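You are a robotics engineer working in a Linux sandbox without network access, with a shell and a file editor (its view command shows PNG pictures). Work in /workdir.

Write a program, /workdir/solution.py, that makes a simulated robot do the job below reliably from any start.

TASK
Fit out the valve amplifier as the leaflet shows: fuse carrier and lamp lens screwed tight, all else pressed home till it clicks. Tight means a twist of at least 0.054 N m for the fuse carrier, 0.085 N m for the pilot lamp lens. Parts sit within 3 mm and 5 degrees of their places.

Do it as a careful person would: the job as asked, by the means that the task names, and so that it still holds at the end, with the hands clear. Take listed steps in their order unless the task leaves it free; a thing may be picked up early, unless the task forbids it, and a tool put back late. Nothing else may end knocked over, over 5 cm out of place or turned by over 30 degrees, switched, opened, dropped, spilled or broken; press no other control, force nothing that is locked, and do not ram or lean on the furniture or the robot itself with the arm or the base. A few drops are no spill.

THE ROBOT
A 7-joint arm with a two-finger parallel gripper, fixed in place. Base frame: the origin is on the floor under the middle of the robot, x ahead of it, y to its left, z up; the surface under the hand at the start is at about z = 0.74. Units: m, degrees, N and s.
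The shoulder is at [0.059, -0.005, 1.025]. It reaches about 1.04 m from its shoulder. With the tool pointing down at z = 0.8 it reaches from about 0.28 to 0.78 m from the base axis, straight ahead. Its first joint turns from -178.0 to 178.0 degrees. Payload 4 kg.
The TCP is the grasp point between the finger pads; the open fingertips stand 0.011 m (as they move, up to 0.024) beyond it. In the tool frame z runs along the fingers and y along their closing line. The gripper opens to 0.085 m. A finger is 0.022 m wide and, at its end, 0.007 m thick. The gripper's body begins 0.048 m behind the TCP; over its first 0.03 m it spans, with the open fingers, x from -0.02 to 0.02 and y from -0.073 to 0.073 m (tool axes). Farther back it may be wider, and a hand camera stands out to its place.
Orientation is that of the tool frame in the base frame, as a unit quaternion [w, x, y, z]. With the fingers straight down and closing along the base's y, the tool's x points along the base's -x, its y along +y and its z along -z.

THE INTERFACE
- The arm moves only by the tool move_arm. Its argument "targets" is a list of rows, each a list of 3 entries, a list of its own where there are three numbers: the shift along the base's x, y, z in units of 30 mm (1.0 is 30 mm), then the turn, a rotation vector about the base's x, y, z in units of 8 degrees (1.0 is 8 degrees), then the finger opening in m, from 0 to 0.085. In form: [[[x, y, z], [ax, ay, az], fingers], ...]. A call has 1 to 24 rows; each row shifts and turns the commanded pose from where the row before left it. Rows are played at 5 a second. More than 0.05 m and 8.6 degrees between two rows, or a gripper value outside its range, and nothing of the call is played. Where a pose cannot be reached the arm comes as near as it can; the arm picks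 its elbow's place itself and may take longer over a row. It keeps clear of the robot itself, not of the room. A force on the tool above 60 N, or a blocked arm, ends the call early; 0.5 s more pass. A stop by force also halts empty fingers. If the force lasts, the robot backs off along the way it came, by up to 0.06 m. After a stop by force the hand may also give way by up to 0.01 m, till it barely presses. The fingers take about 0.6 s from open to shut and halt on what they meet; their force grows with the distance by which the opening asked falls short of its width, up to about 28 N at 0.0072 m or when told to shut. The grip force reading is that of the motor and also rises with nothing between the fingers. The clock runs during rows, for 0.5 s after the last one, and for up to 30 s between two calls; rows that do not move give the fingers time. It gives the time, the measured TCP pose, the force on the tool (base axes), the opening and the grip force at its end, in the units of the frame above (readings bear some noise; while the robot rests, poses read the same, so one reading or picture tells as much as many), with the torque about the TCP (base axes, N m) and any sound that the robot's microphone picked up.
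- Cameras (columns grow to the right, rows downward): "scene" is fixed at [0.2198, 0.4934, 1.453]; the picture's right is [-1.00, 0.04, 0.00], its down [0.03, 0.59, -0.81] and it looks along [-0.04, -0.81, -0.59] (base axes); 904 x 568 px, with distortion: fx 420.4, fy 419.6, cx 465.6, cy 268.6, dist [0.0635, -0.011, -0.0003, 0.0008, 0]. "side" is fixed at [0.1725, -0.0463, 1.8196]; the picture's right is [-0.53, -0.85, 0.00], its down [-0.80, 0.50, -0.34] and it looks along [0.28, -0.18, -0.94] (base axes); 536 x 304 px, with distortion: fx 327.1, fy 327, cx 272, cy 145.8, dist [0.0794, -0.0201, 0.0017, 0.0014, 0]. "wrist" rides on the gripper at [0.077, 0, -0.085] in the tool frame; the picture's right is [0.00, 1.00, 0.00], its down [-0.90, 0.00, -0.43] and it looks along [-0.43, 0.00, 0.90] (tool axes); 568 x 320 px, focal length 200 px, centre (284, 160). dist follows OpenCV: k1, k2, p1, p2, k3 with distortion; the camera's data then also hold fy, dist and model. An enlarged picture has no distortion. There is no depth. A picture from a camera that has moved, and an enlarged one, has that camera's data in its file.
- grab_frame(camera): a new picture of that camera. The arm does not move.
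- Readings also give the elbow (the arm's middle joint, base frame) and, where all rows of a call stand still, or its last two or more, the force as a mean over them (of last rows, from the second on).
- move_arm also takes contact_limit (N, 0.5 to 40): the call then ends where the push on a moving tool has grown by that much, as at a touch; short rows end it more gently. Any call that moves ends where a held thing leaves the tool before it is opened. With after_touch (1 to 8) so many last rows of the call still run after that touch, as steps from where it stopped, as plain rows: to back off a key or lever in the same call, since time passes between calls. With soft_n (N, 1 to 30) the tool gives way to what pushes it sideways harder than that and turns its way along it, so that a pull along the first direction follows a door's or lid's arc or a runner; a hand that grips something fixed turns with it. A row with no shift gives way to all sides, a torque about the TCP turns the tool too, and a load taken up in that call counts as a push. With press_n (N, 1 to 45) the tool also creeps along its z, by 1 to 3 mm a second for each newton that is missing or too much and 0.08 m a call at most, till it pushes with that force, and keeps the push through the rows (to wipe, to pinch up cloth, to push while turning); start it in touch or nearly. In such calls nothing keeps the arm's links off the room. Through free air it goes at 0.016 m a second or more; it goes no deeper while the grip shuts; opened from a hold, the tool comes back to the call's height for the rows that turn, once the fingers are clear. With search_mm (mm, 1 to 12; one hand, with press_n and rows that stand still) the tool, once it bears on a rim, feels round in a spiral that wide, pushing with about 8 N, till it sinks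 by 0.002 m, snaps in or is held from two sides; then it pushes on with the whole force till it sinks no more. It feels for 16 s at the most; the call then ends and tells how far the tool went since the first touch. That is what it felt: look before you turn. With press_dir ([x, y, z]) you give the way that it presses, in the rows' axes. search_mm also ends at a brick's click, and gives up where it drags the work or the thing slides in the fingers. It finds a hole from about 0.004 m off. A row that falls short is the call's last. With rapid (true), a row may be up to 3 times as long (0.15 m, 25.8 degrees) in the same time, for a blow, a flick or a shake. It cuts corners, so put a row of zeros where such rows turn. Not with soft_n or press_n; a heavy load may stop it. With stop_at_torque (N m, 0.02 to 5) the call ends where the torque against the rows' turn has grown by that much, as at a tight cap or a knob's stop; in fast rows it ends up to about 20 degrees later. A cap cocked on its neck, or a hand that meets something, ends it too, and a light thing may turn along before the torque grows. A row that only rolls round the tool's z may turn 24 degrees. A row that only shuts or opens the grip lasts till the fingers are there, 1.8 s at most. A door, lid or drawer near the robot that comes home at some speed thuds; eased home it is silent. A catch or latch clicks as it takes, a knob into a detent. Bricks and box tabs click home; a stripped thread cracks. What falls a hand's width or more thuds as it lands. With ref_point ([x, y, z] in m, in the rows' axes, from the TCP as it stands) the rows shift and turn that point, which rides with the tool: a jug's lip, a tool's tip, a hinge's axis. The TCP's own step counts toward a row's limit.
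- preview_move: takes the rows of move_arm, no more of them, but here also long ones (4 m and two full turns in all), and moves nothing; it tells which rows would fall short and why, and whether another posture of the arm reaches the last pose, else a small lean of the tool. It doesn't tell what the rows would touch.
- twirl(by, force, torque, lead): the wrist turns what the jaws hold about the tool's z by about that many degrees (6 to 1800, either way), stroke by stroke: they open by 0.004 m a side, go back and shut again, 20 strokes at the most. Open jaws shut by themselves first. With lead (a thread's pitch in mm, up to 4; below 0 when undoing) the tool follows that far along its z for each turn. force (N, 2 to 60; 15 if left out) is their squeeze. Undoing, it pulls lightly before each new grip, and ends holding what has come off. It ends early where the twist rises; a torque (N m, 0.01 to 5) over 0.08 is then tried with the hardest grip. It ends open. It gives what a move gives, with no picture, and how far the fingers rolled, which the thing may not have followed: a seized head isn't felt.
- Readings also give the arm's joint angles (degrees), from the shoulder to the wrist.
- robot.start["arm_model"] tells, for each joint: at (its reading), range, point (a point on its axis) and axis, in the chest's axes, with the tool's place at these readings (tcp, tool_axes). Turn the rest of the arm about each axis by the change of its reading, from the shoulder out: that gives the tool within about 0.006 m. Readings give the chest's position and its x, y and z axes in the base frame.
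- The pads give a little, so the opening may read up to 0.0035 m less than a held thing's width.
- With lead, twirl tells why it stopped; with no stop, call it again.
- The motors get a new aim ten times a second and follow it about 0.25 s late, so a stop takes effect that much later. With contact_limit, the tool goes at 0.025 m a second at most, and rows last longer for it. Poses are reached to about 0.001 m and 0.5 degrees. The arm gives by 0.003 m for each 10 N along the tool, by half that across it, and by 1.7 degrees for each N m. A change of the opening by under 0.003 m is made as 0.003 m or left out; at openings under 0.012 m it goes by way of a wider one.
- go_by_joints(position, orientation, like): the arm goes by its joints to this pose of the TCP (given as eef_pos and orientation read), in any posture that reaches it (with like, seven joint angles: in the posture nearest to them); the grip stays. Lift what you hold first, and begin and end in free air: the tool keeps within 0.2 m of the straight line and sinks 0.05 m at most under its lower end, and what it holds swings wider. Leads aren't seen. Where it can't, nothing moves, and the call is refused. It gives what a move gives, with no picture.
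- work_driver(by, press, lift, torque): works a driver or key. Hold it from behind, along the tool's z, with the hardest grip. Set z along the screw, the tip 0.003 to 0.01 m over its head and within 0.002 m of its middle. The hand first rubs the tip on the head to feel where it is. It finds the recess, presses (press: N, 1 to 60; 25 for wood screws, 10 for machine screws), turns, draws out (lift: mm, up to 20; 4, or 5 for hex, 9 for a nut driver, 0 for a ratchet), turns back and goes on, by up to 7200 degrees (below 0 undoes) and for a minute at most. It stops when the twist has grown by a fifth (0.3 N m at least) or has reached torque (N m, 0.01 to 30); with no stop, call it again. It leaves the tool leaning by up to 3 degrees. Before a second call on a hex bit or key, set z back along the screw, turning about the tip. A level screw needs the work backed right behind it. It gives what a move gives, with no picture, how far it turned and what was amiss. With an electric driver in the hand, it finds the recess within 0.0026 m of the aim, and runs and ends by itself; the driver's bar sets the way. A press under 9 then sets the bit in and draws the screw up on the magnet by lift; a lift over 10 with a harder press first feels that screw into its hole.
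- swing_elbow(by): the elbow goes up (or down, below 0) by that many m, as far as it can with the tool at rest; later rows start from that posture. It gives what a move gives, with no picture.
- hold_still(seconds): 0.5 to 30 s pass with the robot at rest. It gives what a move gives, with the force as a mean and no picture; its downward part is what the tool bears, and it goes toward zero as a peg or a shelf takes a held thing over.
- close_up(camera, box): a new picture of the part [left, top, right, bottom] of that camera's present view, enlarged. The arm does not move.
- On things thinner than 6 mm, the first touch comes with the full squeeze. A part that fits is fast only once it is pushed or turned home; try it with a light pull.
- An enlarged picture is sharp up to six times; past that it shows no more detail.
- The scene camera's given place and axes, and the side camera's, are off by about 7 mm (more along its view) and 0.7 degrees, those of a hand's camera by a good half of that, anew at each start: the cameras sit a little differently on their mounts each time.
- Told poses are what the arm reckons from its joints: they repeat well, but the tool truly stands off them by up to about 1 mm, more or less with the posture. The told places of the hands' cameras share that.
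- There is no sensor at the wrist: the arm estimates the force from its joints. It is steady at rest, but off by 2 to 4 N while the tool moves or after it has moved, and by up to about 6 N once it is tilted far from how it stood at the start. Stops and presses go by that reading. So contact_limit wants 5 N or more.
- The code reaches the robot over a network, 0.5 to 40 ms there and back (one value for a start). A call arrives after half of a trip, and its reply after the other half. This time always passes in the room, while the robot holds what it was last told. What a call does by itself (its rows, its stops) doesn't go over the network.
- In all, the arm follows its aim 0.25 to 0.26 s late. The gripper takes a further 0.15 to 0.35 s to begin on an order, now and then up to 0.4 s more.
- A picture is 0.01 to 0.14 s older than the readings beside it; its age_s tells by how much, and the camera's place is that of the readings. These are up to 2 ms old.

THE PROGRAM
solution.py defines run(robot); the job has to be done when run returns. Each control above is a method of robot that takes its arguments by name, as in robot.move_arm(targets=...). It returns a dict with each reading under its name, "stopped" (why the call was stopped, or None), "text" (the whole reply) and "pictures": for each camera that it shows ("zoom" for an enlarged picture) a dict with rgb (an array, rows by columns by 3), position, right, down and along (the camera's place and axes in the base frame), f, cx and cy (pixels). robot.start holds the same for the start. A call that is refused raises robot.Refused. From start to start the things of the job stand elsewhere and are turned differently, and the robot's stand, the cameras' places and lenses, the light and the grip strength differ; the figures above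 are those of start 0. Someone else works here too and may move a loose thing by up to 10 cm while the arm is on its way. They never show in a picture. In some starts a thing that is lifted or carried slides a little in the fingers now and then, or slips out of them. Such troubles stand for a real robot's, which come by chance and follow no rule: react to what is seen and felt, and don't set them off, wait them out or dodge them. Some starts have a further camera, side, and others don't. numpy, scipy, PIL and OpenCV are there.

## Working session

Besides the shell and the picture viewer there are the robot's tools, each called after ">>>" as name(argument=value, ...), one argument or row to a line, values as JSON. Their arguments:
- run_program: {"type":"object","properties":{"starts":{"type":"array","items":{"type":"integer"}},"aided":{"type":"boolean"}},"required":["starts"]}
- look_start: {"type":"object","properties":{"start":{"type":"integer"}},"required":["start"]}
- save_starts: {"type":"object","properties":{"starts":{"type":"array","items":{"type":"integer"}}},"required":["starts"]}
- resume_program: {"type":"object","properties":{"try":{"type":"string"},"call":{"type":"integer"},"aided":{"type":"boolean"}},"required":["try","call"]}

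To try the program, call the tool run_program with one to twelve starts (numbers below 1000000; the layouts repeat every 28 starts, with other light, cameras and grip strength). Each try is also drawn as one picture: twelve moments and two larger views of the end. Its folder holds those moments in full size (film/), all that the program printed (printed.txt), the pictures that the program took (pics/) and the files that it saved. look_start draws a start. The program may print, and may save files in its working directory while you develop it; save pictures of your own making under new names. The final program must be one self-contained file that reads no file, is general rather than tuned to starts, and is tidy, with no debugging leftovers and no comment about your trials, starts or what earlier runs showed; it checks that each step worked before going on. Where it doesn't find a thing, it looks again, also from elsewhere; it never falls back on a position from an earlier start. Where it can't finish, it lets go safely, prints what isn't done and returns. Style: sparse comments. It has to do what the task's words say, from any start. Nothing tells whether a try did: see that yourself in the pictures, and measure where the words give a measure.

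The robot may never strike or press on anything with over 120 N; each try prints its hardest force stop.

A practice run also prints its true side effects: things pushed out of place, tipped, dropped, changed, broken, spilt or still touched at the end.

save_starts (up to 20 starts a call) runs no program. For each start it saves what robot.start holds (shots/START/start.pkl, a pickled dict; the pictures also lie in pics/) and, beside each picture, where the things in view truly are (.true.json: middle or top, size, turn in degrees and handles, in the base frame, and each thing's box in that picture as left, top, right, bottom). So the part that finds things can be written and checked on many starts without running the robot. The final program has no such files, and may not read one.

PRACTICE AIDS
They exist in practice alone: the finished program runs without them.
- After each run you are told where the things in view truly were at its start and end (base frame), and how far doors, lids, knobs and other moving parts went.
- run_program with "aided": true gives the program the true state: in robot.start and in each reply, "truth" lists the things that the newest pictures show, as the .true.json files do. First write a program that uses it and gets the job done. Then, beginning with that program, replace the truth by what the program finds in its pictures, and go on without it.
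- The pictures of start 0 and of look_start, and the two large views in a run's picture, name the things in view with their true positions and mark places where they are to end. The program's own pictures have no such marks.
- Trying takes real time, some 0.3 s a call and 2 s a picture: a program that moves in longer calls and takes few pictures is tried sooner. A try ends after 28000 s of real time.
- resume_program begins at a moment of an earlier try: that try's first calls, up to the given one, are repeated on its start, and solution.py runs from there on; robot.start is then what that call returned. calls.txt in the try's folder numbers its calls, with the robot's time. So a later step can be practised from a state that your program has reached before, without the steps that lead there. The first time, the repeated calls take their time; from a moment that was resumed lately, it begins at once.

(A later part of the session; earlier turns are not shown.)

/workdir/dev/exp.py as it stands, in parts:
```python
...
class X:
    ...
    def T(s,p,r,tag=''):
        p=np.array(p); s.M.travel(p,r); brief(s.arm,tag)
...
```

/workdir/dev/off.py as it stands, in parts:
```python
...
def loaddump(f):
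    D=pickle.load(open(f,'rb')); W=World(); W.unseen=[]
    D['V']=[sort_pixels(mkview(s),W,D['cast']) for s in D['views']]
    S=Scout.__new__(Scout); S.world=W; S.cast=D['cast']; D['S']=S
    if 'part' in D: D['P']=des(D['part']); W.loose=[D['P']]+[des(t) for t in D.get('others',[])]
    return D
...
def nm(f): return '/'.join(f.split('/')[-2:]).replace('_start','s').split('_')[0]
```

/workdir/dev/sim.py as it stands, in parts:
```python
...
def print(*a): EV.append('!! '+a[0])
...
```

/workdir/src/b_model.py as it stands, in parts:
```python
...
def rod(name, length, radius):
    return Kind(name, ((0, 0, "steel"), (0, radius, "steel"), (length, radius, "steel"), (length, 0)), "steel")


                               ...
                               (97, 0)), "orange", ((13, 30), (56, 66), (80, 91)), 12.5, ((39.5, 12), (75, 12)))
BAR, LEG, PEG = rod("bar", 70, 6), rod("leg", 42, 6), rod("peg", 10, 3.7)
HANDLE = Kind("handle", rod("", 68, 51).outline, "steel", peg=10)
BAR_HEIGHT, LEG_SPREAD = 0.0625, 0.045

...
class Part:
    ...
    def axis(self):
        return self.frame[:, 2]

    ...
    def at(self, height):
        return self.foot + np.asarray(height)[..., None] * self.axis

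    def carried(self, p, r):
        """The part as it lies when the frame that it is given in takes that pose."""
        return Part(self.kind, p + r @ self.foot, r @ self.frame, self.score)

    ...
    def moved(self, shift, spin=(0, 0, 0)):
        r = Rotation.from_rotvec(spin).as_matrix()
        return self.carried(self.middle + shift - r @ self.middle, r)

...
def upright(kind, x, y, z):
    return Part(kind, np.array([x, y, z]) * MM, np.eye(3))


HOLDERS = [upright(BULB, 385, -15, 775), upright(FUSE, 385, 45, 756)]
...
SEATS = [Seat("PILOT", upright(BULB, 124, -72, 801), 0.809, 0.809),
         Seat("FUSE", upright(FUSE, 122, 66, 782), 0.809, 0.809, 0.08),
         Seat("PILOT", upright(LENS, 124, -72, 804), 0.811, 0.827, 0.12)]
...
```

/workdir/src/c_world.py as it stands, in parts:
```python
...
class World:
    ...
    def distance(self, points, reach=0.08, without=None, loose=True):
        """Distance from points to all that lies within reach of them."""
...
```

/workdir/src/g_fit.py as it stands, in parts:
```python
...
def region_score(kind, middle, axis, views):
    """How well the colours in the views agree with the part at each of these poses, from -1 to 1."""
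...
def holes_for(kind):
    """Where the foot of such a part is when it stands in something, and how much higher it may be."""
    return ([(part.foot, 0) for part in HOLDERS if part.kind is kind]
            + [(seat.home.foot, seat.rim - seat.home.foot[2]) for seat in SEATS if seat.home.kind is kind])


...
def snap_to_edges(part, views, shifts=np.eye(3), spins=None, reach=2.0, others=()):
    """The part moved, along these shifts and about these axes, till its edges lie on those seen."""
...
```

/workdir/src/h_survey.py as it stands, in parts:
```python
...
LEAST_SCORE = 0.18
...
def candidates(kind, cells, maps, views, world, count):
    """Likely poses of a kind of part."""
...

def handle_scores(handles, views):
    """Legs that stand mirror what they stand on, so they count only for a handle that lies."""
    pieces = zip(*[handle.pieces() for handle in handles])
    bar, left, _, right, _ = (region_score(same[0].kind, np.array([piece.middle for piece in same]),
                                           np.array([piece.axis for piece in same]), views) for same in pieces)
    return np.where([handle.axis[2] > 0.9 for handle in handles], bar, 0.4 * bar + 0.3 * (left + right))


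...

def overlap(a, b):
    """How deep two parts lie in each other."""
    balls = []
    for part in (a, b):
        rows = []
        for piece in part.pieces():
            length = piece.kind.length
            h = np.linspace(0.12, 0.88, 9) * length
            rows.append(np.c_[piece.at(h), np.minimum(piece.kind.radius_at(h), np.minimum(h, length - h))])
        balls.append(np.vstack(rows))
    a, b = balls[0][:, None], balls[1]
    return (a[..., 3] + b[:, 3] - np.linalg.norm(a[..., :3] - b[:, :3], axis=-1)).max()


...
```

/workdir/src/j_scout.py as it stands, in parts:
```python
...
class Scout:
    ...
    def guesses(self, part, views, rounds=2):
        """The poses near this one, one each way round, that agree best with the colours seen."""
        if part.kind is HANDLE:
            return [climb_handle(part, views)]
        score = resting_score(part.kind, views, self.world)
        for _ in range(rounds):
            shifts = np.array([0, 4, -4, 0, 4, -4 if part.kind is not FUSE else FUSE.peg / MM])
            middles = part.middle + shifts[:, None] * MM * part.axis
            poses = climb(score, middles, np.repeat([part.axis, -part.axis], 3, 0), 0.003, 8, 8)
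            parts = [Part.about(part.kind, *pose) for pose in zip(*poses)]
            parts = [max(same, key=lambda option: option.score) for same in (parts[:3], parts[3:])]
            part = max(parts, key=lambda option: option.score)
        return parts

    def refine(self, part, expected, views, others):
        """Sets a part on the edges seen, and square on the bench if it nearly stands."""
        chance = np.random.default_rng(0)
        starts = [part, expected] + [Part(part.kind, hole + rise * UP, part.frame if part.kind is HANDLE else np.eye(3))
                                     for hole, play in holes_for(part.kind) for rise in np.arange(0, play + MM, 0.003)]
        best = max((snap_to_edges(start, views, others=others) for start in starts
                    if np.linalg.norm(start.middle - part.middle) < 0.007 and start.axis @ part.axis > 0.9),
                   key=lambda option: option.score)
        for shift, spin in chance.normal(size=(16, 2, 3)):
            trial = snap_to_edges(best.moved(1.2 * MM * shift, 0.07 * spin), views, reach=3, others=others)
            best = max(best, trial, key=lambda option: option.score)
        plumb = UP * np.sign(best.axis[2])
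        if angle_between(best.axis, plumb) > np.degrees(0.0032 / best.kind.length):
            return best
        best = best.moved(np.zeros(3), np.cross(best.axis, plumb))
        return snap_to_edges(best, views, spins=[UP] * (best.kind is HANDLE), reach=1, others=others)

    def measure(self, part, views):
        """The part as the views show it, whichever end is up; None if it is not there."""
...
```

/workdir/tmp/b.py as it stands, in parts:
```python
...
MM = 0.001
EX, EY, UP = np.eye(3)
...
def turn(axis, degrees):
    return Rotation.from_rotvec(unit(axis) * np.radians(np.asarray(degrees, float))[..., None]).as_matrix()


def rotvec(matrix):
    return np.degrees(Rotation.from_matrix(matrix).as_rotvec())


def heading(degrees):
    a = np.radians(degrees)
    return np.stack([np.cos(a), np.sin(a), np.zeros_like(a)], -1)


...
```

```bash
cd /workdir; cp -r src tmp/src_030; python3 - <<'E'
p='src/h_survey.py'; s=open(p).read()
a=s.index('def handle_scores'); b=s.index('def overlap')
new='''def handle_scores(handles, views, world):
    """How well handles at these poses agree with the colours seen, and rest on the bench.

    Legs mirror what they stand on, so they count the less the more upright they are.
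    """
    foot, frame = np.array([handle.foot for handle in handles]), np.array([handle.frame for handle in handles])
    top, leg = foot + BAR_HEIGHT * frame[..., 2], foot + (HANDLE.peg + LEG.length / 2) * frame[..., 2]
    bar = region_score(SPAN, top, frame[..., 1], views)
    legs = sum(region_score(LEG, leg + y * frame[..., 1], frame[..., 2], views) for y in (-LEG_SPREAD, LEG_SPREAD)) / 2
    skin = upright(HANDLE, 0, 0, 0).skin(0.02)
    gaps = world.distance(foot[:, None] + skin @ np.swapaxes(frame, 1, 2), reach=0.01, loose=False)
    misfit = np.maximum(gaps.min(1), -gaps[:, skin[:, 2] > HANDLE.peg].min(1)).clip(0)
    return bar + np.interp(frame[:, 2, 2], (0.5, 0.9), (0.6, 0)) * (legs - bar) - 20 * misfit


def swung(handle, degrees, along=0.0):
    """The handle turned about its bar and shifted along it."""
    top, bar = handle.at(BAR_HEIGHT), handle.frame[:, 1]
    r = turn(bar, degrees)
    return handle.carried(top + along * bar - r @ top, r)


def climb_handle(handle, views, world):
    """The pose near this one that agrees best with the colours seen; an upright one yields only to a far better."""
    chance, best = np.random.default_rng(0), handle
    for scale in np.geomspace(1, 0.15, 20):
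        moves = scale * chance.normal(size=(20, 2, 3)) * (chance.random((20, 2, 3)) < 0.4)
        options = [handle, best] + [best.moved(0.007 * shift, 0.15 * spin) for shift, spin in moves]
        scores = handle_scores(options, views, world)
        i = 1 + scores[1:].argmax()
        best = replace(options[i], score=scores[i])
    return replace(handle, score=scores[0]) if handle.axis[2] > 0.9 and scores[0] > best.score - 0.12 else best


def handle_candidates(cells, maps, views, world):
    """Handles in their holes, and handles with their bar on a steel rod that is seen somewhere."""
    handles = [part for part in HOLDERS + [seat.home for seat in SEATS] if part.kind is HANDLE]
    astray = []
    for bar in candidates(BAR, cells, maps, views, world, 2):
        for up, along in itertools.product(heading(np.arange(0, 360, 10)) @ bar.frame.T, (-0.012, 0, 0.012)):
            foot = bar.middle + along * bar.axis - BAR_HEIGHT * up
            if bar.score > LEAST_SCORE and up[2] > -0.7:
                astray.append(Part(HANDLE, foot, np.c_[np.cross(bar.axis, up), bar.axis, up]))
    if astray:
        scores = handle_scores(astray, views, world)
        handles += [astray[i] for i in np.argsort(-scores)[:8] if scores[i] > 0.5 * LEAST_SCORE]
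    return [climb_handle(handle, views, world) for handle in handles]


'''
open(p,'w').write(s[:a]+new+s[b:])
p='src/b_model.py'; s=open(p).read()
s=s.replace('''BAR, LEG, PEG = rod("bar", 70, 6), rod("leg", 42, 6), rod("peg", 10, 3.7)
''','''BAR, LEG, PEG = rod("bar", 70, 6), rod("leg", 42, 6), rod("peg", 10, 3.7)
SPAN = rod("bar with its bends", 88, 6)
''')
open(p,'w').write(s)
p='src/j_scout.py'; s=open(p).read()
s=s.replace("climb_handle(part, views)","climb_handle(part, views, self.world)")
open(p,'w').write(s)
E
cat > dev/t48.py <<'E'
"""standing handles: colour climb"""
exec(open('/workdir/dev/off.py').read())
import re
FS=[]
for L in sorted(glob.glob('/workdir/runs/01[89]*/log.txt')+glob.glob('/workdir/runs/022*/log.txt')):
    for m in re.finditer(r'examine #(\d+) handle +\[ *(2[45]\d|3[01]\d)\.\d* +(1\d|2\d)\.\d* +7[89]',open(L).read()):
        f=glob.glob(os.path.dirname(L)+f'/{int(m[1]):03d}_examine.pkl')
        if f: FS.append(f[0])
def err(h,T):
    if h.frame[:,1]@T.frame[:,1]<0: h=Part(HANDLE,h.foot,h.frame*[-1,-1,1])
    return np.r_[(h.at(BAR_HEIGHT)-T.at(BAR_HEIGHT))/MM,rotvec(h.frame@T.frame.T)]
def truth(D): return min((h for h in HOLDERS if h.kind is HANDLE),key=lambda h:np.linalg.norm(h.foot-D['P'].foot))
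if __name__=='__main__':
  print(len(FS)); ch=np.random.default_rng(0); E=[]
  for f in FS[::2]:
    D=loaddump(f); W=D['S'].world; T=truth(D); s0=handle_scores([T],D['V'],W)[0]
    P=swung(T,ch.uniform(-15,15),ch.uniform(-.01,.01)).moved(np.array([ch.choice([-1,1])*0.008,0,0.004]))
    t=time.time(); b=climb_handle(P,D['V'],W); E.append(err(b,T))
    print(nm(f),f'{s0:.2f} start {handle_scores([P],D["V"],W)[0]:.2f} end {b.score:.2f}',E[-1].round(1),round(time.time()-t,1))
E
python3 dev/t48.py
```

```text
49
018s1/074 0.36 start -0.32 end 0.43 [-0.8 -3.5 -0.4 -0.   3.9 -0.9] 0.1
018s10/070 0.30 start -0.38 end 0.37 [ 0.1 -4.4  0.   0.4 -5.3 -0.2] 0.1
018s2/080 0.34 start -0.44 end 0.40 [-0.2 -3.8  0.2  0.3 15.5  0.1] 0.1
018s31/073 0.36 start -0.43 end 0.43 [ 0.2 -4.5  0.8  0.4 -4.3 -0.4] 0.1
018s32/078 0.39 start -0.36 end 0.47 [-0.3 -4.  -0.6 -0.  17.  -0.3] 0.1
018s33/082 0.33 start -0.39 end 0.41 [  0.2  -5.3  -0.1  -0.1 -13.4  -0.5] 0.1
018s34/079 0.35 start -0.33 end 0.43 [-0.3 -3.9 -0.3 -0.2 -0.5 -0.5] 0.1
018s35/076 0.27 start -0.48 end 0.35 [ -0.6  -3.8   0.1  -0.4 -14.6   0.4] 0.1
018s39/076 0.45 start -0.36 end 0.51 [ -0.   -4.3   0.1  -0.1 -22.   -0.8] 0.1
018s9/079 0.35 start -0.27 end 0.41 [ 0.5 -4.1 -0.2 -0.5  6.2 -0.4] 0.1
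019s56/080 0.31 start -0.35 end 0.41 [ -0.   -3.9  -0.6  -0.5 -12.1  -0.4] 0.1
019s57/078 0.37 start -0.27 end 0.38 [ 0.   4.2  0.7  1.7 -7.  -0.6] 0.1
019s58/076 0.36 start -0.44 end 0.41 [-0.4 -3.3  0.2  0.1 -2.7  0.3] 0.1
019s59/072 0.34 start -0.36 end 0.43 [-0.2 -4.  -0.9 -0.1 13.1  0. ] 0.1
019s60/079 0.36 start -0.30 end 0.42 [-0.1 -3.9 -0.6 -0.1 -9.  -0.3] 0.2
019s60/086 0.28 start -0.39 end 0.36 [-0.1 -4.6 -0.5 -0.2 14.  -0.2] 0.1
019s61/078 0.30 start -0.49 end 0.37 [-0.1 -3.5  0.   0.7 -5.2 -0.6] 0.1
019s62/079 0.37 start -0.50 end 0.44 [ -0.4  -3.6  -0.5  -0.5 -11.7  -1. ] 0.1
019s63/099 0.25 start -0.47 end 0.35 [-1.3 -5.   0.1  0.2 13.5 -0.4] 0.1
019s63/107 0.27 start -0.56 end 0.33 [ -0.5  -3.1  -0.7   1.5 -19.7   0. ] 0.1
019s64/082 0.27 start -0.36 end 0.37 [-0.  -4.6 -0.6 -0.6 12.6  0.4] 0.1
019s66/074 0.33 start -0.46 end 0.42 [  0.2  -4.   -0.3   1.  -17.6   0.7] 0.1
019s68/082 0.36 start -0.44 end 0.43 [ -0.1  -4.    1.1  -0.5 -19.1  -0.5] 0.1
019s69/083 0.31 start -0.50 end 0.40 [ 0.3 -5.  -0.8  0.  -8.9  0.5] 0.1
022s24/003 0.33 start -0.33 end 0.40 [ -0.2  -3.7  -0.8  -0.5 -20.2  -0.2] 0.1
```

```bash
cd /workdir; cat > dev/t49.py <<'E'
__name__='x'; exec(open('/workdir/dev/t48.py').read())
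DS=[loaddump(f) for f in FS[::3]]
for n in (70,76,82):
    SPAN=rod("s",n,6); ch=np.random.default_rng(0); E=[];G=[]
    for D in DS:
        W=D['S'].world; T=truth(D); s0=handle_scores([T],D['V'],W)[0]
        P=swung(T,ch.uniform(-15,15),ch.uniform(-.01,.01)).moved(np.array([ch.choice([-1,1])*0.008,0,0.004]))
        b=climb_handle(P,D['V'],W); E.append(err(b,T)); G.append((s0,b.score-s0))
    print(n,np.mean(E,0).round(1),np.std(E,0).round(1),np.mean(G,0).round(2),np.max(G,0).round(2))
for D in DS[:8]:
    T=truth(D); out=[]; t=time.time()
    for a in range(-24,25,6):
        s=snap_to_edges(swung(T,a,-0.003),D['V']); e=err(s,T); out.append(f'{s.score:.2f}({e[1]:.0f},{e[4]:.0f})')
    print(' '.join(out),round(time.time()-t,1))
E
python3 dev/t49.py
```

```text
70 [-0.2 -3.4  0.2  0.6 -1.2 -0.4] [ 0.4  4.9  0.5  0.8 13.2  0.6] [0.42 0.02] [0.55 0.06]
76 [-0.3 -5.5  0.1  0.7  1.  -0.5] [ 0.5  4.3  0.5  0.7 12.2  0.5] [0.41 0.02] [0.54 0.06]
82 [-0.3 -5.7 -0.   0.2 -1.1 -0.3] [0.4 1.3 0.5 0.6 9.3 0.6] [0.37 0.05] [0.51 0.09]
0.14(-2,-23) 0.15(-2,-17) 0.15(-1,-13) 0.15(-0,-7) 0.16(-2,-1) 0.18(1,4) 0.14(-0,10) 0.13(-4,17) 0.13(-2,22) 0.9
0.18(-3,-24) 0.17(-3,-17) 0.17(-2,-13) 0.21(-1,-6) 0.33(0,0) 0.25(-0,3) 0.18(-2,11) 0.18(-3,17) 0.17(-2,24) 0.9
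0.17(-3,-23) 0.17(-2,-17) 0.17(-2,-12) 0.19(-1,-6) 0.19(-2,-1) 0.18(-0,5) 0.15(-2,13) 0.16(-5,18) 0.15(-2,24) 0.9
0.15(-4,-24) 0.15(-4,-18) 0.16(-3,-13) 0.24(0,-3) 0.29(-0,-1) 0.21(-0,4) 0.17(-1,11) 0.16(-2,18) 0.15(-4,24) 0.9
0.16(-2,-25) 0.17(-3,-18) 0.17(-1,-12) 0.20(-1,-7) 0.18(-2,-0) 0.22(0,3) 0.16(-2,12) 0.17(-2,19) 0.16(-3,25) 0.9
0.14(-3,-25) 0.14(-3,-19) 0.14(-3,-13) 0.24(0,-5) 0.16(-3,-1) 0.14(-3,5) 0.15(-4,11) 0.13(-2,16) 0.14(-3,22) 0.9
0.18(-4,-23) 0.17(-3,-18) 0.18(-2,-11) 0.23(-1,-4) 0.35(-0,1) 0.20(-1,6) 0.18(-2,14) 0.17(-3,18) 0.16(-4,24) 1.0
0.12(-4,-25) 0.13(-4,-17) 0.13(-3,-11) 0.22(-0,-3) 0.24(-0,-1) 0.25(-0,3) 0.14(-1,13) 0.14(-1,18) 0.14(-2,24) 0.9
```

```bash
cd /workdir; cp tmp/src_030/b_model.py src/b_model.py; python3 - <<'E'
p='src/h_survey.py'; s=open(p).read()
s=s.replace("region_score(SPAN,","region_score(BAR,")
a=s.index('def swung'); b=s.index('def overlap')
new='''def handle_homes():
    return [part for part in HOLDERS + [seat.home for seat in SEATS] if part.kind is HANDLE]


def climb_handle(handle, views, world):
    """The pose near this one that agrees best with the colours seen: in its holes, if that does nearly as well."""
    chance = np.random.default_rng(0)
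    homes = [home for home in handle_homes() if np.linalg.norm(home.middle - handle.middle) < 0.025]
    for scale in np.geomspace(1, 0.15, 20):
        moves = scale * chance.normal(size=(20, 2, 3)) * (chance.random((20, 2, 3)) < 0.4)
        options = [handle] + [handle.moved(0.007 * shift, 0.15 * spin) for shift, spin in moves]
        scores = handle_scores(options, views, world)
        handle = replace(options[scores.argmax()], score=scores.max())
    homes = [replace(home, score=handle_scores([home], views, world)[0]) for home in homes]
    return next((home for home in homes if home.score > handle.score - 0.12), handle)


def find_legs(handle, views, world, others):
    """Swings an upright handle about its bar and along it, till its legs lie on the edges seen."""
    top, bar = handle.at(BAR_HEIGHT), handle.frame[:, 1]
    options = [snap_to_edges(handle.carried(top + along * bar - r @ top, r), views, [bar], [], 4, others)
               for r in turn(bar, np.arange(-30, 31, 2)) for along in (-0.008, 0, 0.008)]
    return options[np.argmax(handle_scores(options, views, world) + [4 * option.score for option in options])]


def handle_candidates(cells, maps, views, world):
    """Handles in their holes, and handles with their bar on a steel rod that is seen somewhere."""
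    handles, astray = handle_homes(), []
    for bar in candidates(BAR, cells, maps, views, world, 2):
        for up, along in itertools.product(heading(np.arange(0, 360, 10)) @ bar.frame.T, (-0.012, 0, 0.012)):
            foot = bar.middle + along * bar.axis - BAR_HEIGHT * up
            if bar.score > LEAST_SCORE and up[2] > -0.7:
                astray.append(Part(HANDLE, foot, np.c_[np.cross(bar.axis, up), bar.axis, up]))
    if astray:
        scores = handle_scores(astray, views, world)
        handles += [astray[i] for i in np.argsort(-scores)[:8] if scores[i] > 0.5 * LEAST_SCORE]
    return [climb_handle(handle, views, world) for handle in handles]


'''
open(p,'w').write(s[:a]+new+s[b:])
p='src/j_scout.py'; s=open(p).read()
old='''        chance = np.random.default_rng(0)
        starts = [part, expected] + [Part(part.kind, hole + rise * UP, part.frame if part.kind is HANDLE else np.eye(3))
                                     for hole, play in holes_for(part.kind) for rise in np.arange(0, play + MM, 0.003)]
'''
new='''        chance, holes = np.random.default_rng(0), holes_for(part.kind)
        if part.kind is HANDLE and part.axis[2] > 0.8 and all(np.linalg.norm(part.foot - hole) > MM for hole, _ in holes):
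            part = find_legs(part, views, self.world, others)
        starts = [part, expected] + [Part(part.kind, hole + rise * UP, part.frame if part.kind is HANDLE else np.eye(3))
                                     for hole, play in holes for rise in np.arange(0, play + MM, 0.003)]
'''
assert old in s; open(p,'w').write(s.replace(old,new))
E
cat > dev/t49.py <<'E'
__name__='x'; exec(open('/workdir/dev/t48.py').read())
def swung(handle, degrees, along=0.0):
    top, bar = handle.at(BAR_HEIGHT), handle.frame[:, 1]; r = turn(bar, degrees); return handle.carried(top + along * bar - r @ top, r)
HH=handle_homes; HF=holes_for; ch=np.random.default_rng(0)
for f in FS[int(sys.argv[1])::2]:
    D=loaddump(f); W=D['S'].world; T=truth(D); S=D['S']; P=D['P']
    handle_homes=HH; holes_for=HF
    a=S.measure(P,D['V'])
    handle_homes=lambda:[T.moved(UP)]; holes_for=lambda k:[]
    Q=W.loose[0]=swung(T,ch.uniform(-15,15),ch.uniform(-.01,.01)).moved(np.array([ch.choice([-1,1])*0.006,0,0.004])); t=time.time()
    b=S.measure(Q,D['V'])
    print(nm(f),f'home {a.score:.2f}',err(a,T).round(1),'  free',b and f'{b.score:.2f} {err(b,T).round(1)}',round(time.time()-t),flush=True)
E
(python3 dev/t49.py 0 > tmp/a.txt 2>&1 & python3 dev/t49.py 1 > tmp/b.txt 2>&1; wait); cat tmp/a.txt tmp/b.txt | sed 's/  */ /g'
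```

```text
Still running in the background as job /tmp/bash_jobs.1000/c5241ca4bd6b (pid 9494).
```

```bash
cd /workdir; cat /tmp/bash_jobs.1000/c5241ca4bd6b/rc 2>/dev/null; echo; cat tmp/a.txt | head -60; echo ----; cat tmp/b.txt | head -60; ps aux | grep t49 | head
```

```text
018s1/074 home 0.24 [-0.5  0.5  0.2 -0.   0.   0.4]   free 0.24 [-0.5  0.5  0.3 -0.   0.   0.4] 21
018s10/070 home 0.28 [-0.1  0.1  0.  -0.  -0.  -0. ]   free 0.28 [-0.1  0.1  0.1 -0.   0.  -0. ] 21
018s2/080 home 0.29 [-1.   0.2 -0.9 -0.  -0.  -0.1]   free 0.29 [-1.   0.2 -0.9 -0.  -0.  -0.1] 24
018s31/073 home 0.30 [ 0.   0.2  0.9 -0.   0.   0.5]   free 0.30 [ 0.1  0.2  0.9 -0.   0.   0.5] 22
018s32/078 home 0.27 [ 0.2 -0.1 -0.4  0.  -0.  -0.6]   free 0.27 [ 0.2 -0.1 -0.4  0.  -0.  -0.6] 20
018s33/082 home 0.23 [ 0.5 -0.4 -0.4  0.  -0.  -0.1]   free 0.23 [ 0.5 -0.4 -0.3  0.  -0.  -0. ] 20
018s34/079 home 0.31 [-0.3  0.5 -0.2 -0.  -0.   0. ]   free 0.31 [-0.3  0.5 -0.2 -0.  -0.   0. ] 19
018s35/076 home 0.27 [-1.2 -0.2 -0.9  0.  -0.  -0.1]   free 0.27 [-1.2 -0.2 -0.9  0.  -0.  -0.1] 21
018s39/076 home 0.29 [-0.2 -0.1  0.4  0.   0.  -0.1]   free 0.29 [-0.2 -0.1  0.4  0.   0.  -0.1] 20
018s9/079 home 0.34 [ 0.4 -0.4  0.3 -0.   0.   0.2]   free 0.34 [ 0.5 -0.4  0.2 -0.   0.   0.2] 20
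019s56/080 home 0.22 [-0.  -0.1 -0.8  0.  -0.  -1.5]   free 0.22 [-0.2 -0.1 -0.8  0.  -0.  -1.3] 20
019s57/078 home 0.29 [-0.2  0.2 -0.1  0.  -0.  -0.1]   free 0.28 [-0.1  0.2 -0.   0.  -0.  -0.2] 20
019s58/076 home 0.29 [-0.5  0.6  0.8 -0.   0.   0.4]   free 0.28 [-0.5  0.6  0.8 -0.   0.   0.3] 21
019s59/072 home 0.28 [ 0.1 -0.2 -0.4 -0.  -0.  -0.4]   free 0.28 [ 0.1 -0.2 -0.4  0.  -0.  -0.4] 19
019s60/079 home 0.29 [-0.1 -0.1 -0.1  0.   0.   0. ]   free 0.29 [-0.1 -0.1 -0.1 -0.   0.   0.1] 21
019s60/086 home 0.30 [-0.  -0.4 -0.1 -0.  -0.  -0.1]   free 0.30 [-0.2 -0.4 -0.1 -0.  -0.   0.2] 20
019s61/078 home 0.35 [-0.3 -0.1 -0.3 -0.  -0.  -0.3]   free 0.35 [-0.4 -0.1 -0.4 -0.  -0.  -0.3] 20
019s62/079 home 0.33 [-0.1 -0.  -0.2  0.   0.  -0.2]   free 0.33 [-0.1 -0.  -0.2  0.   0.  -0.2] 18
019s63/099 home 0.22 [ 0.7  0.2  0.8  0.   0.  -0.2]   free 0.26 [-2.7  0.4 -3.1  0.1 -4.7 -0.5] 21
019s63/107 home 0.22 [-1.6  1.8 -2.4  0.   0.  -1.1]   free 0.22 [-1.6  1.7 -2.3  0.   0.  -1.1] 19
019s64/082 home 0.32 [ 0.  -0.  -0.5 -0.  -0.  -0.3]   free 0.32 [ 0.  -0.  -0.5 -0.  -0.  -0.3] 22
----
018s1/078 home 0.26 [-0.8  0.3  0.3 -0.   0.   0.5]   free 0.26 [-0.7  0.3  0.2 -0.   0.   0.2] 17
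018s10/074 home 0.33 [-0.1  0.1  0.   0.   0.  -0.1]   free 0.33 [-0.1  0.1  0.   0.   0.  -0.1] 18
018s2/084 home 0.32 [-0.3  0.3  0.1 -0.   0.   0.2]   free 0.32 [-0.3  0.3  0.1 -0.   0.   0.1] 20
018s31/077 home 0.32 [0.1 0.3 0.9 0.  0.  0.5]   free 0.31 [0.1 0.3 0.9 0.  0.  0.4] 20
018s32/082 home 0.28 [ 0.2 -0.1 -0.5  0.  -0.  -0.9]   free 0.28 [ 0.1 -0.1 -0.5  0.  -0.  -0.9] 21
018s34/007 home 0.29 [-0.   0.3 -0.1 -0.  -0.   0.1]   free 0.29 [-0.   0.3 -0.1 -0.  -0.   0.1] 20
018s34/081 home 0.32 [ 0.1  0.2 -0.2 -0.   0.   0.1]   free 0.32 [ 0.   0.2 -0.2 -0.  -0.   0.1] 19
018s35/080 home 0.24 [-1.4  0.5 -1.2  0.  -0.   0. ]   free 0.25 [-2.1  0.5 -2.5 -0.5 -3.9  0.6] 20
018s39/080 home 0.27 [-0.2 -0.1  0.2 -0.   0.   0.4]   free 0.27 [-0.2 -0.1  0.2 -0.   0.   0.4] 20
018s9/083 home 0.38 [ 0.1 -0.2  0.1 -0.  -0.  -0.1]   free 0.38 [ 0.1 -0.3  0.1 -0.  -0.  -0.1] 20
019s56/084 home 0.25 [ 0.6 -0.4 -1.7 -0.  -0.  -0.1]   free 0.25 [ 0.7 -0.5 -1.7 -0.   0.  -0.1] 20
019s57/082 home 0.30 [-0.1  0.3  0.2 -0.  -0.  -0.4]   free 0.30 [-0.1  0.3  0.2 -0.  -0.  -0.4] 20
019s58/080 home 0.31 [-0.2  0.9  0.3  0.  -0.   0.1]   free 0.31 [-0.2  0.9  0.3  0.  -0.   0.2] 20
019s59/076 home 0.26 [ 0.1 -0.3 -0.8  0.  -0.  -0.3]   free 0.26 [ 0.1 -0.4 -0.8  0.  -0.  -0.3] 18
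019s60/082 home 0.29 [-0.2  0.3  0.   0.   0.   0.3]   free 0.29 [-0.3  0.3  0.1  0.   0.   0.3] 21
019s61/074 home 0.29 [-0.1  0.2 -0.2 -0.  -0.  -0.4]   free 0.29 [-0.1  0.3 -0.3 -0.  -0.  -0.4] 26
019s62/007 home 0.28 [-0.1 -0.1  0.1  0.   0.   0. ]   free 0.28 [-0.1 -0.1  0.1  0.   0.   0.1] 22
019s62/081 home 0.32 [ 0.  -0.1  0.1  0.  -0.  -0. ]   free 0.32 [ 0.  -0.1  0.1  0.  -0.   0. ] 20
019s63/103 home 0.29 [-3.8  0.4 -4.   0.  -6.8 -0.2]   free 0.29 [-3.8  0.3 -4.   0.1 -7.6 -0.3] 18
019s64/078 home 0.29 [ 0.  -0.3 -0.2 -0.  -0.  -0.5]   free 0.29 [ 0.  -0.3 -0.2 -0.  -0.  -0.5] 20
019s66/070 home 0.27 [ 0.2  0.   0.2 -0.  -0.   0.2]   free 0.27 [ 0.1  0.   0.1 -0.  -0.   0.2] 22
019s68/078 home 0.26 [ 0.1  0.4  1.3  0.  -0.  -0.5]   free 0.26 [-0.2  0.4 -1.5  0.  -0.  -0.4] 22
agent     9534  0.0  0.0   1368   304 ?        R    14:41   0:00 grep t49
```

```bash
cd /workdir; diff -r tmp/src_030 src; cmp solution.py tmp/solution_030.py && echo same; wc -l solution.py
```

```text
diff -r tmp/src_030/h_survey.py src/h_survey.py
104,109c104,105
< def handle_scores(handles, views):
<     """Legs that stand mirror what they stand on, so they count only for a handle that lies."""
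<     pieces = zip(*[handle.pieces() for handle in handles])
<     bar, left, _, right, _ = (region_score(same[0].kind, np.array([piece.middle for piece in same]),
<                                            np.array([piece.axis for piece in same]), views) for same in pieces)
<     return np.where([handle.axis[2] > 0.9 for handle in handles], bar, 0.4 * bar + 0.3 * (left + right))
---
> def handle_scores(handles, views, world):
>     """How well handles at these poses agree with the colours seen, and rest on the bench.
110a107,116
>     Legs mirror what they stand on, so they count the less the more upright they are.
>     """
>     foot, frame = np.array([handle.foot for handle in handles]), np.array([handle.frame for handle in handles])
>     top, leg = foot + BAR_HEIGHT * frame[..., 2], foot + (HANDLE.peg + LEG.length / 2) * frame[..., 2]
>     bar = region_score(BAR, top, frame[..., 1], views)
>     legs = sum(region_score(LEG, leg + y * frame[..., 1], frame[..., 2], views) for y in (-LEG_SPREAD, LEG_SPREAD)) / 2
>     skin = upright(HANDLE, 0, 0, 0).skin(0.02)
>     gaps = world.distance(foot[:, None] + skin @ np.swapaxes(frame, 1, 2), reach=0.01, loose=False)
>     misfit = np.maximum(gaps.min(1), -gaps[:, skin[:, 2] > HANDLE.peg].min(1)).clip(0)
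>     return bar + np.interp(frame[:, 2, 2], (0.5, 0.9), (0.6, 0)) * (legs - bar) - 20 * misfit
112,113c118,124
< def climb_handle(handle, views):
<     """The pose near this one that agrees best with the colours seen; a standing handle is left as it is."""
---
> 
> def handle_homes():
>     return [part for part in HOLDERS + [seat.home for seat in SEATS] if part.kind is HANDLE]
> 
> 
> def climb_handle(handle, views, world):
>     """The pose near this one that agrees best with the colours seen: in its holes, if that does nearly as well."""
115c126,127
<     for scale in np.geomspace(1, 0.15, 20) if handle.axis[2] < 0.9 else [0]:
---
>     homes = [home for home in handle_homes() if np.linalg.norm(home.middle - handle.middle) < 0.025]
>     for scale in np.geomspace(1, 0.15, 20):
118c130
<         scores = handle_scores(options, views)
---
>         scores = handle_scores(options, views, world)
120c132,141
<     return handle
---
>     homes = [replace(home, score=handle_scores([home], views, world)[0]) for home in homes]
>     return next((home for home in homes if home.score > handle.score - 0.12), handle)
> 
> 
> def find_legs(handle, views, world, others):
>     """Swings an upright handle about its bar and along it, till its legs lie on the edges seen."""
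>     top, bar = handle.at(BAR_HEIGHT), handle.frame[:, 1]
>     options = [snap_to_edges(handle.carried(top + along * bar - r @ top, r), views, [bar], [], 4, others)
>                for r in turn(bar, np.arange(-30, 31, 2)) for along in (-0.008, 0, 0.008)]
>     return options[np.argmax(handle_scores(options, views, world) + [4 * option.score for option in options])]
124,126c145,146
<     """Handles in their holes, and handles with their bar on a steel rod that lies somewhere."""
<     handles = [part for part in HOLDERS + [seat.home for seat in SEATS] if part.kind is HANDLE]
<     lying = []
---
>     """Handles in their holes, and handles with their bar on a steel rod that is seen somewhere."""
>     handles, astray = handle_homes(), []
130,136c150,155
<             if bar.score > LEAST_SCORE and abs(up[2]) < 0.7:
<                 lying.append(Part(HANDLE, foot, np.c_[np.cross(bar.axis, up), bar.axis, up]))
<     if lying:
<         gaps = world.distance(np.array([handle.skin(0.02) for handle in lying]), reach=0.01, loose=False).min(1)
<         scores = handle_scores(lying, views) - 20 * np.abs(gaps)
<         handles += [lying[i] for i in np.argsort(-scores)[:8] if scores[i] > 0.5 * LEAST_SCORE]
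<     return [climb_handle(handle, views) for handle in handles]
---
>             if bar.score > LEAST_SCORE and up[2] > -0.7:
>                 astray.append(Part(HANDLE, foot, np.c_[np.cross(bar.axis, up), bar.axis, up]))
>     if astray:
>         scores = handle_scores(astray, views, world)
>         handles += [astray[i] for i in np.argsort(-scores)[:8] if scores[i] > 0.5 * LEAST_SCORE]
>     return [climb_handle(handle, views, world) for handle in handles]
diff -r tmp/src_030/j_scout.py src/j_scout.py
70c70
<             return [climb_handle(part, views)]
---
>             return [climb_handle(part, views, self.world)]
83c83,85
<         chance = np.random.default_rng(0)
---
>         chance, holes = np.random.default_rng(0), holes_for(part.kind)
>         if part.kind is HANDLE and part.axis[2] > 0.8 and all(np.linalg.norm(part.foot - hole) > MM for hole, _ in holes):
>             part = find_legs(part, views, self.world, others)
85c87
<                                      for hole, play in holes_for(part.kind) for rise in np.arange(0, play + MM, 0.003)]
---
>                                      for hole, play in holes for rise in np.arange(0, play + MM, 0.003)]
same
2303 solution.py
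```

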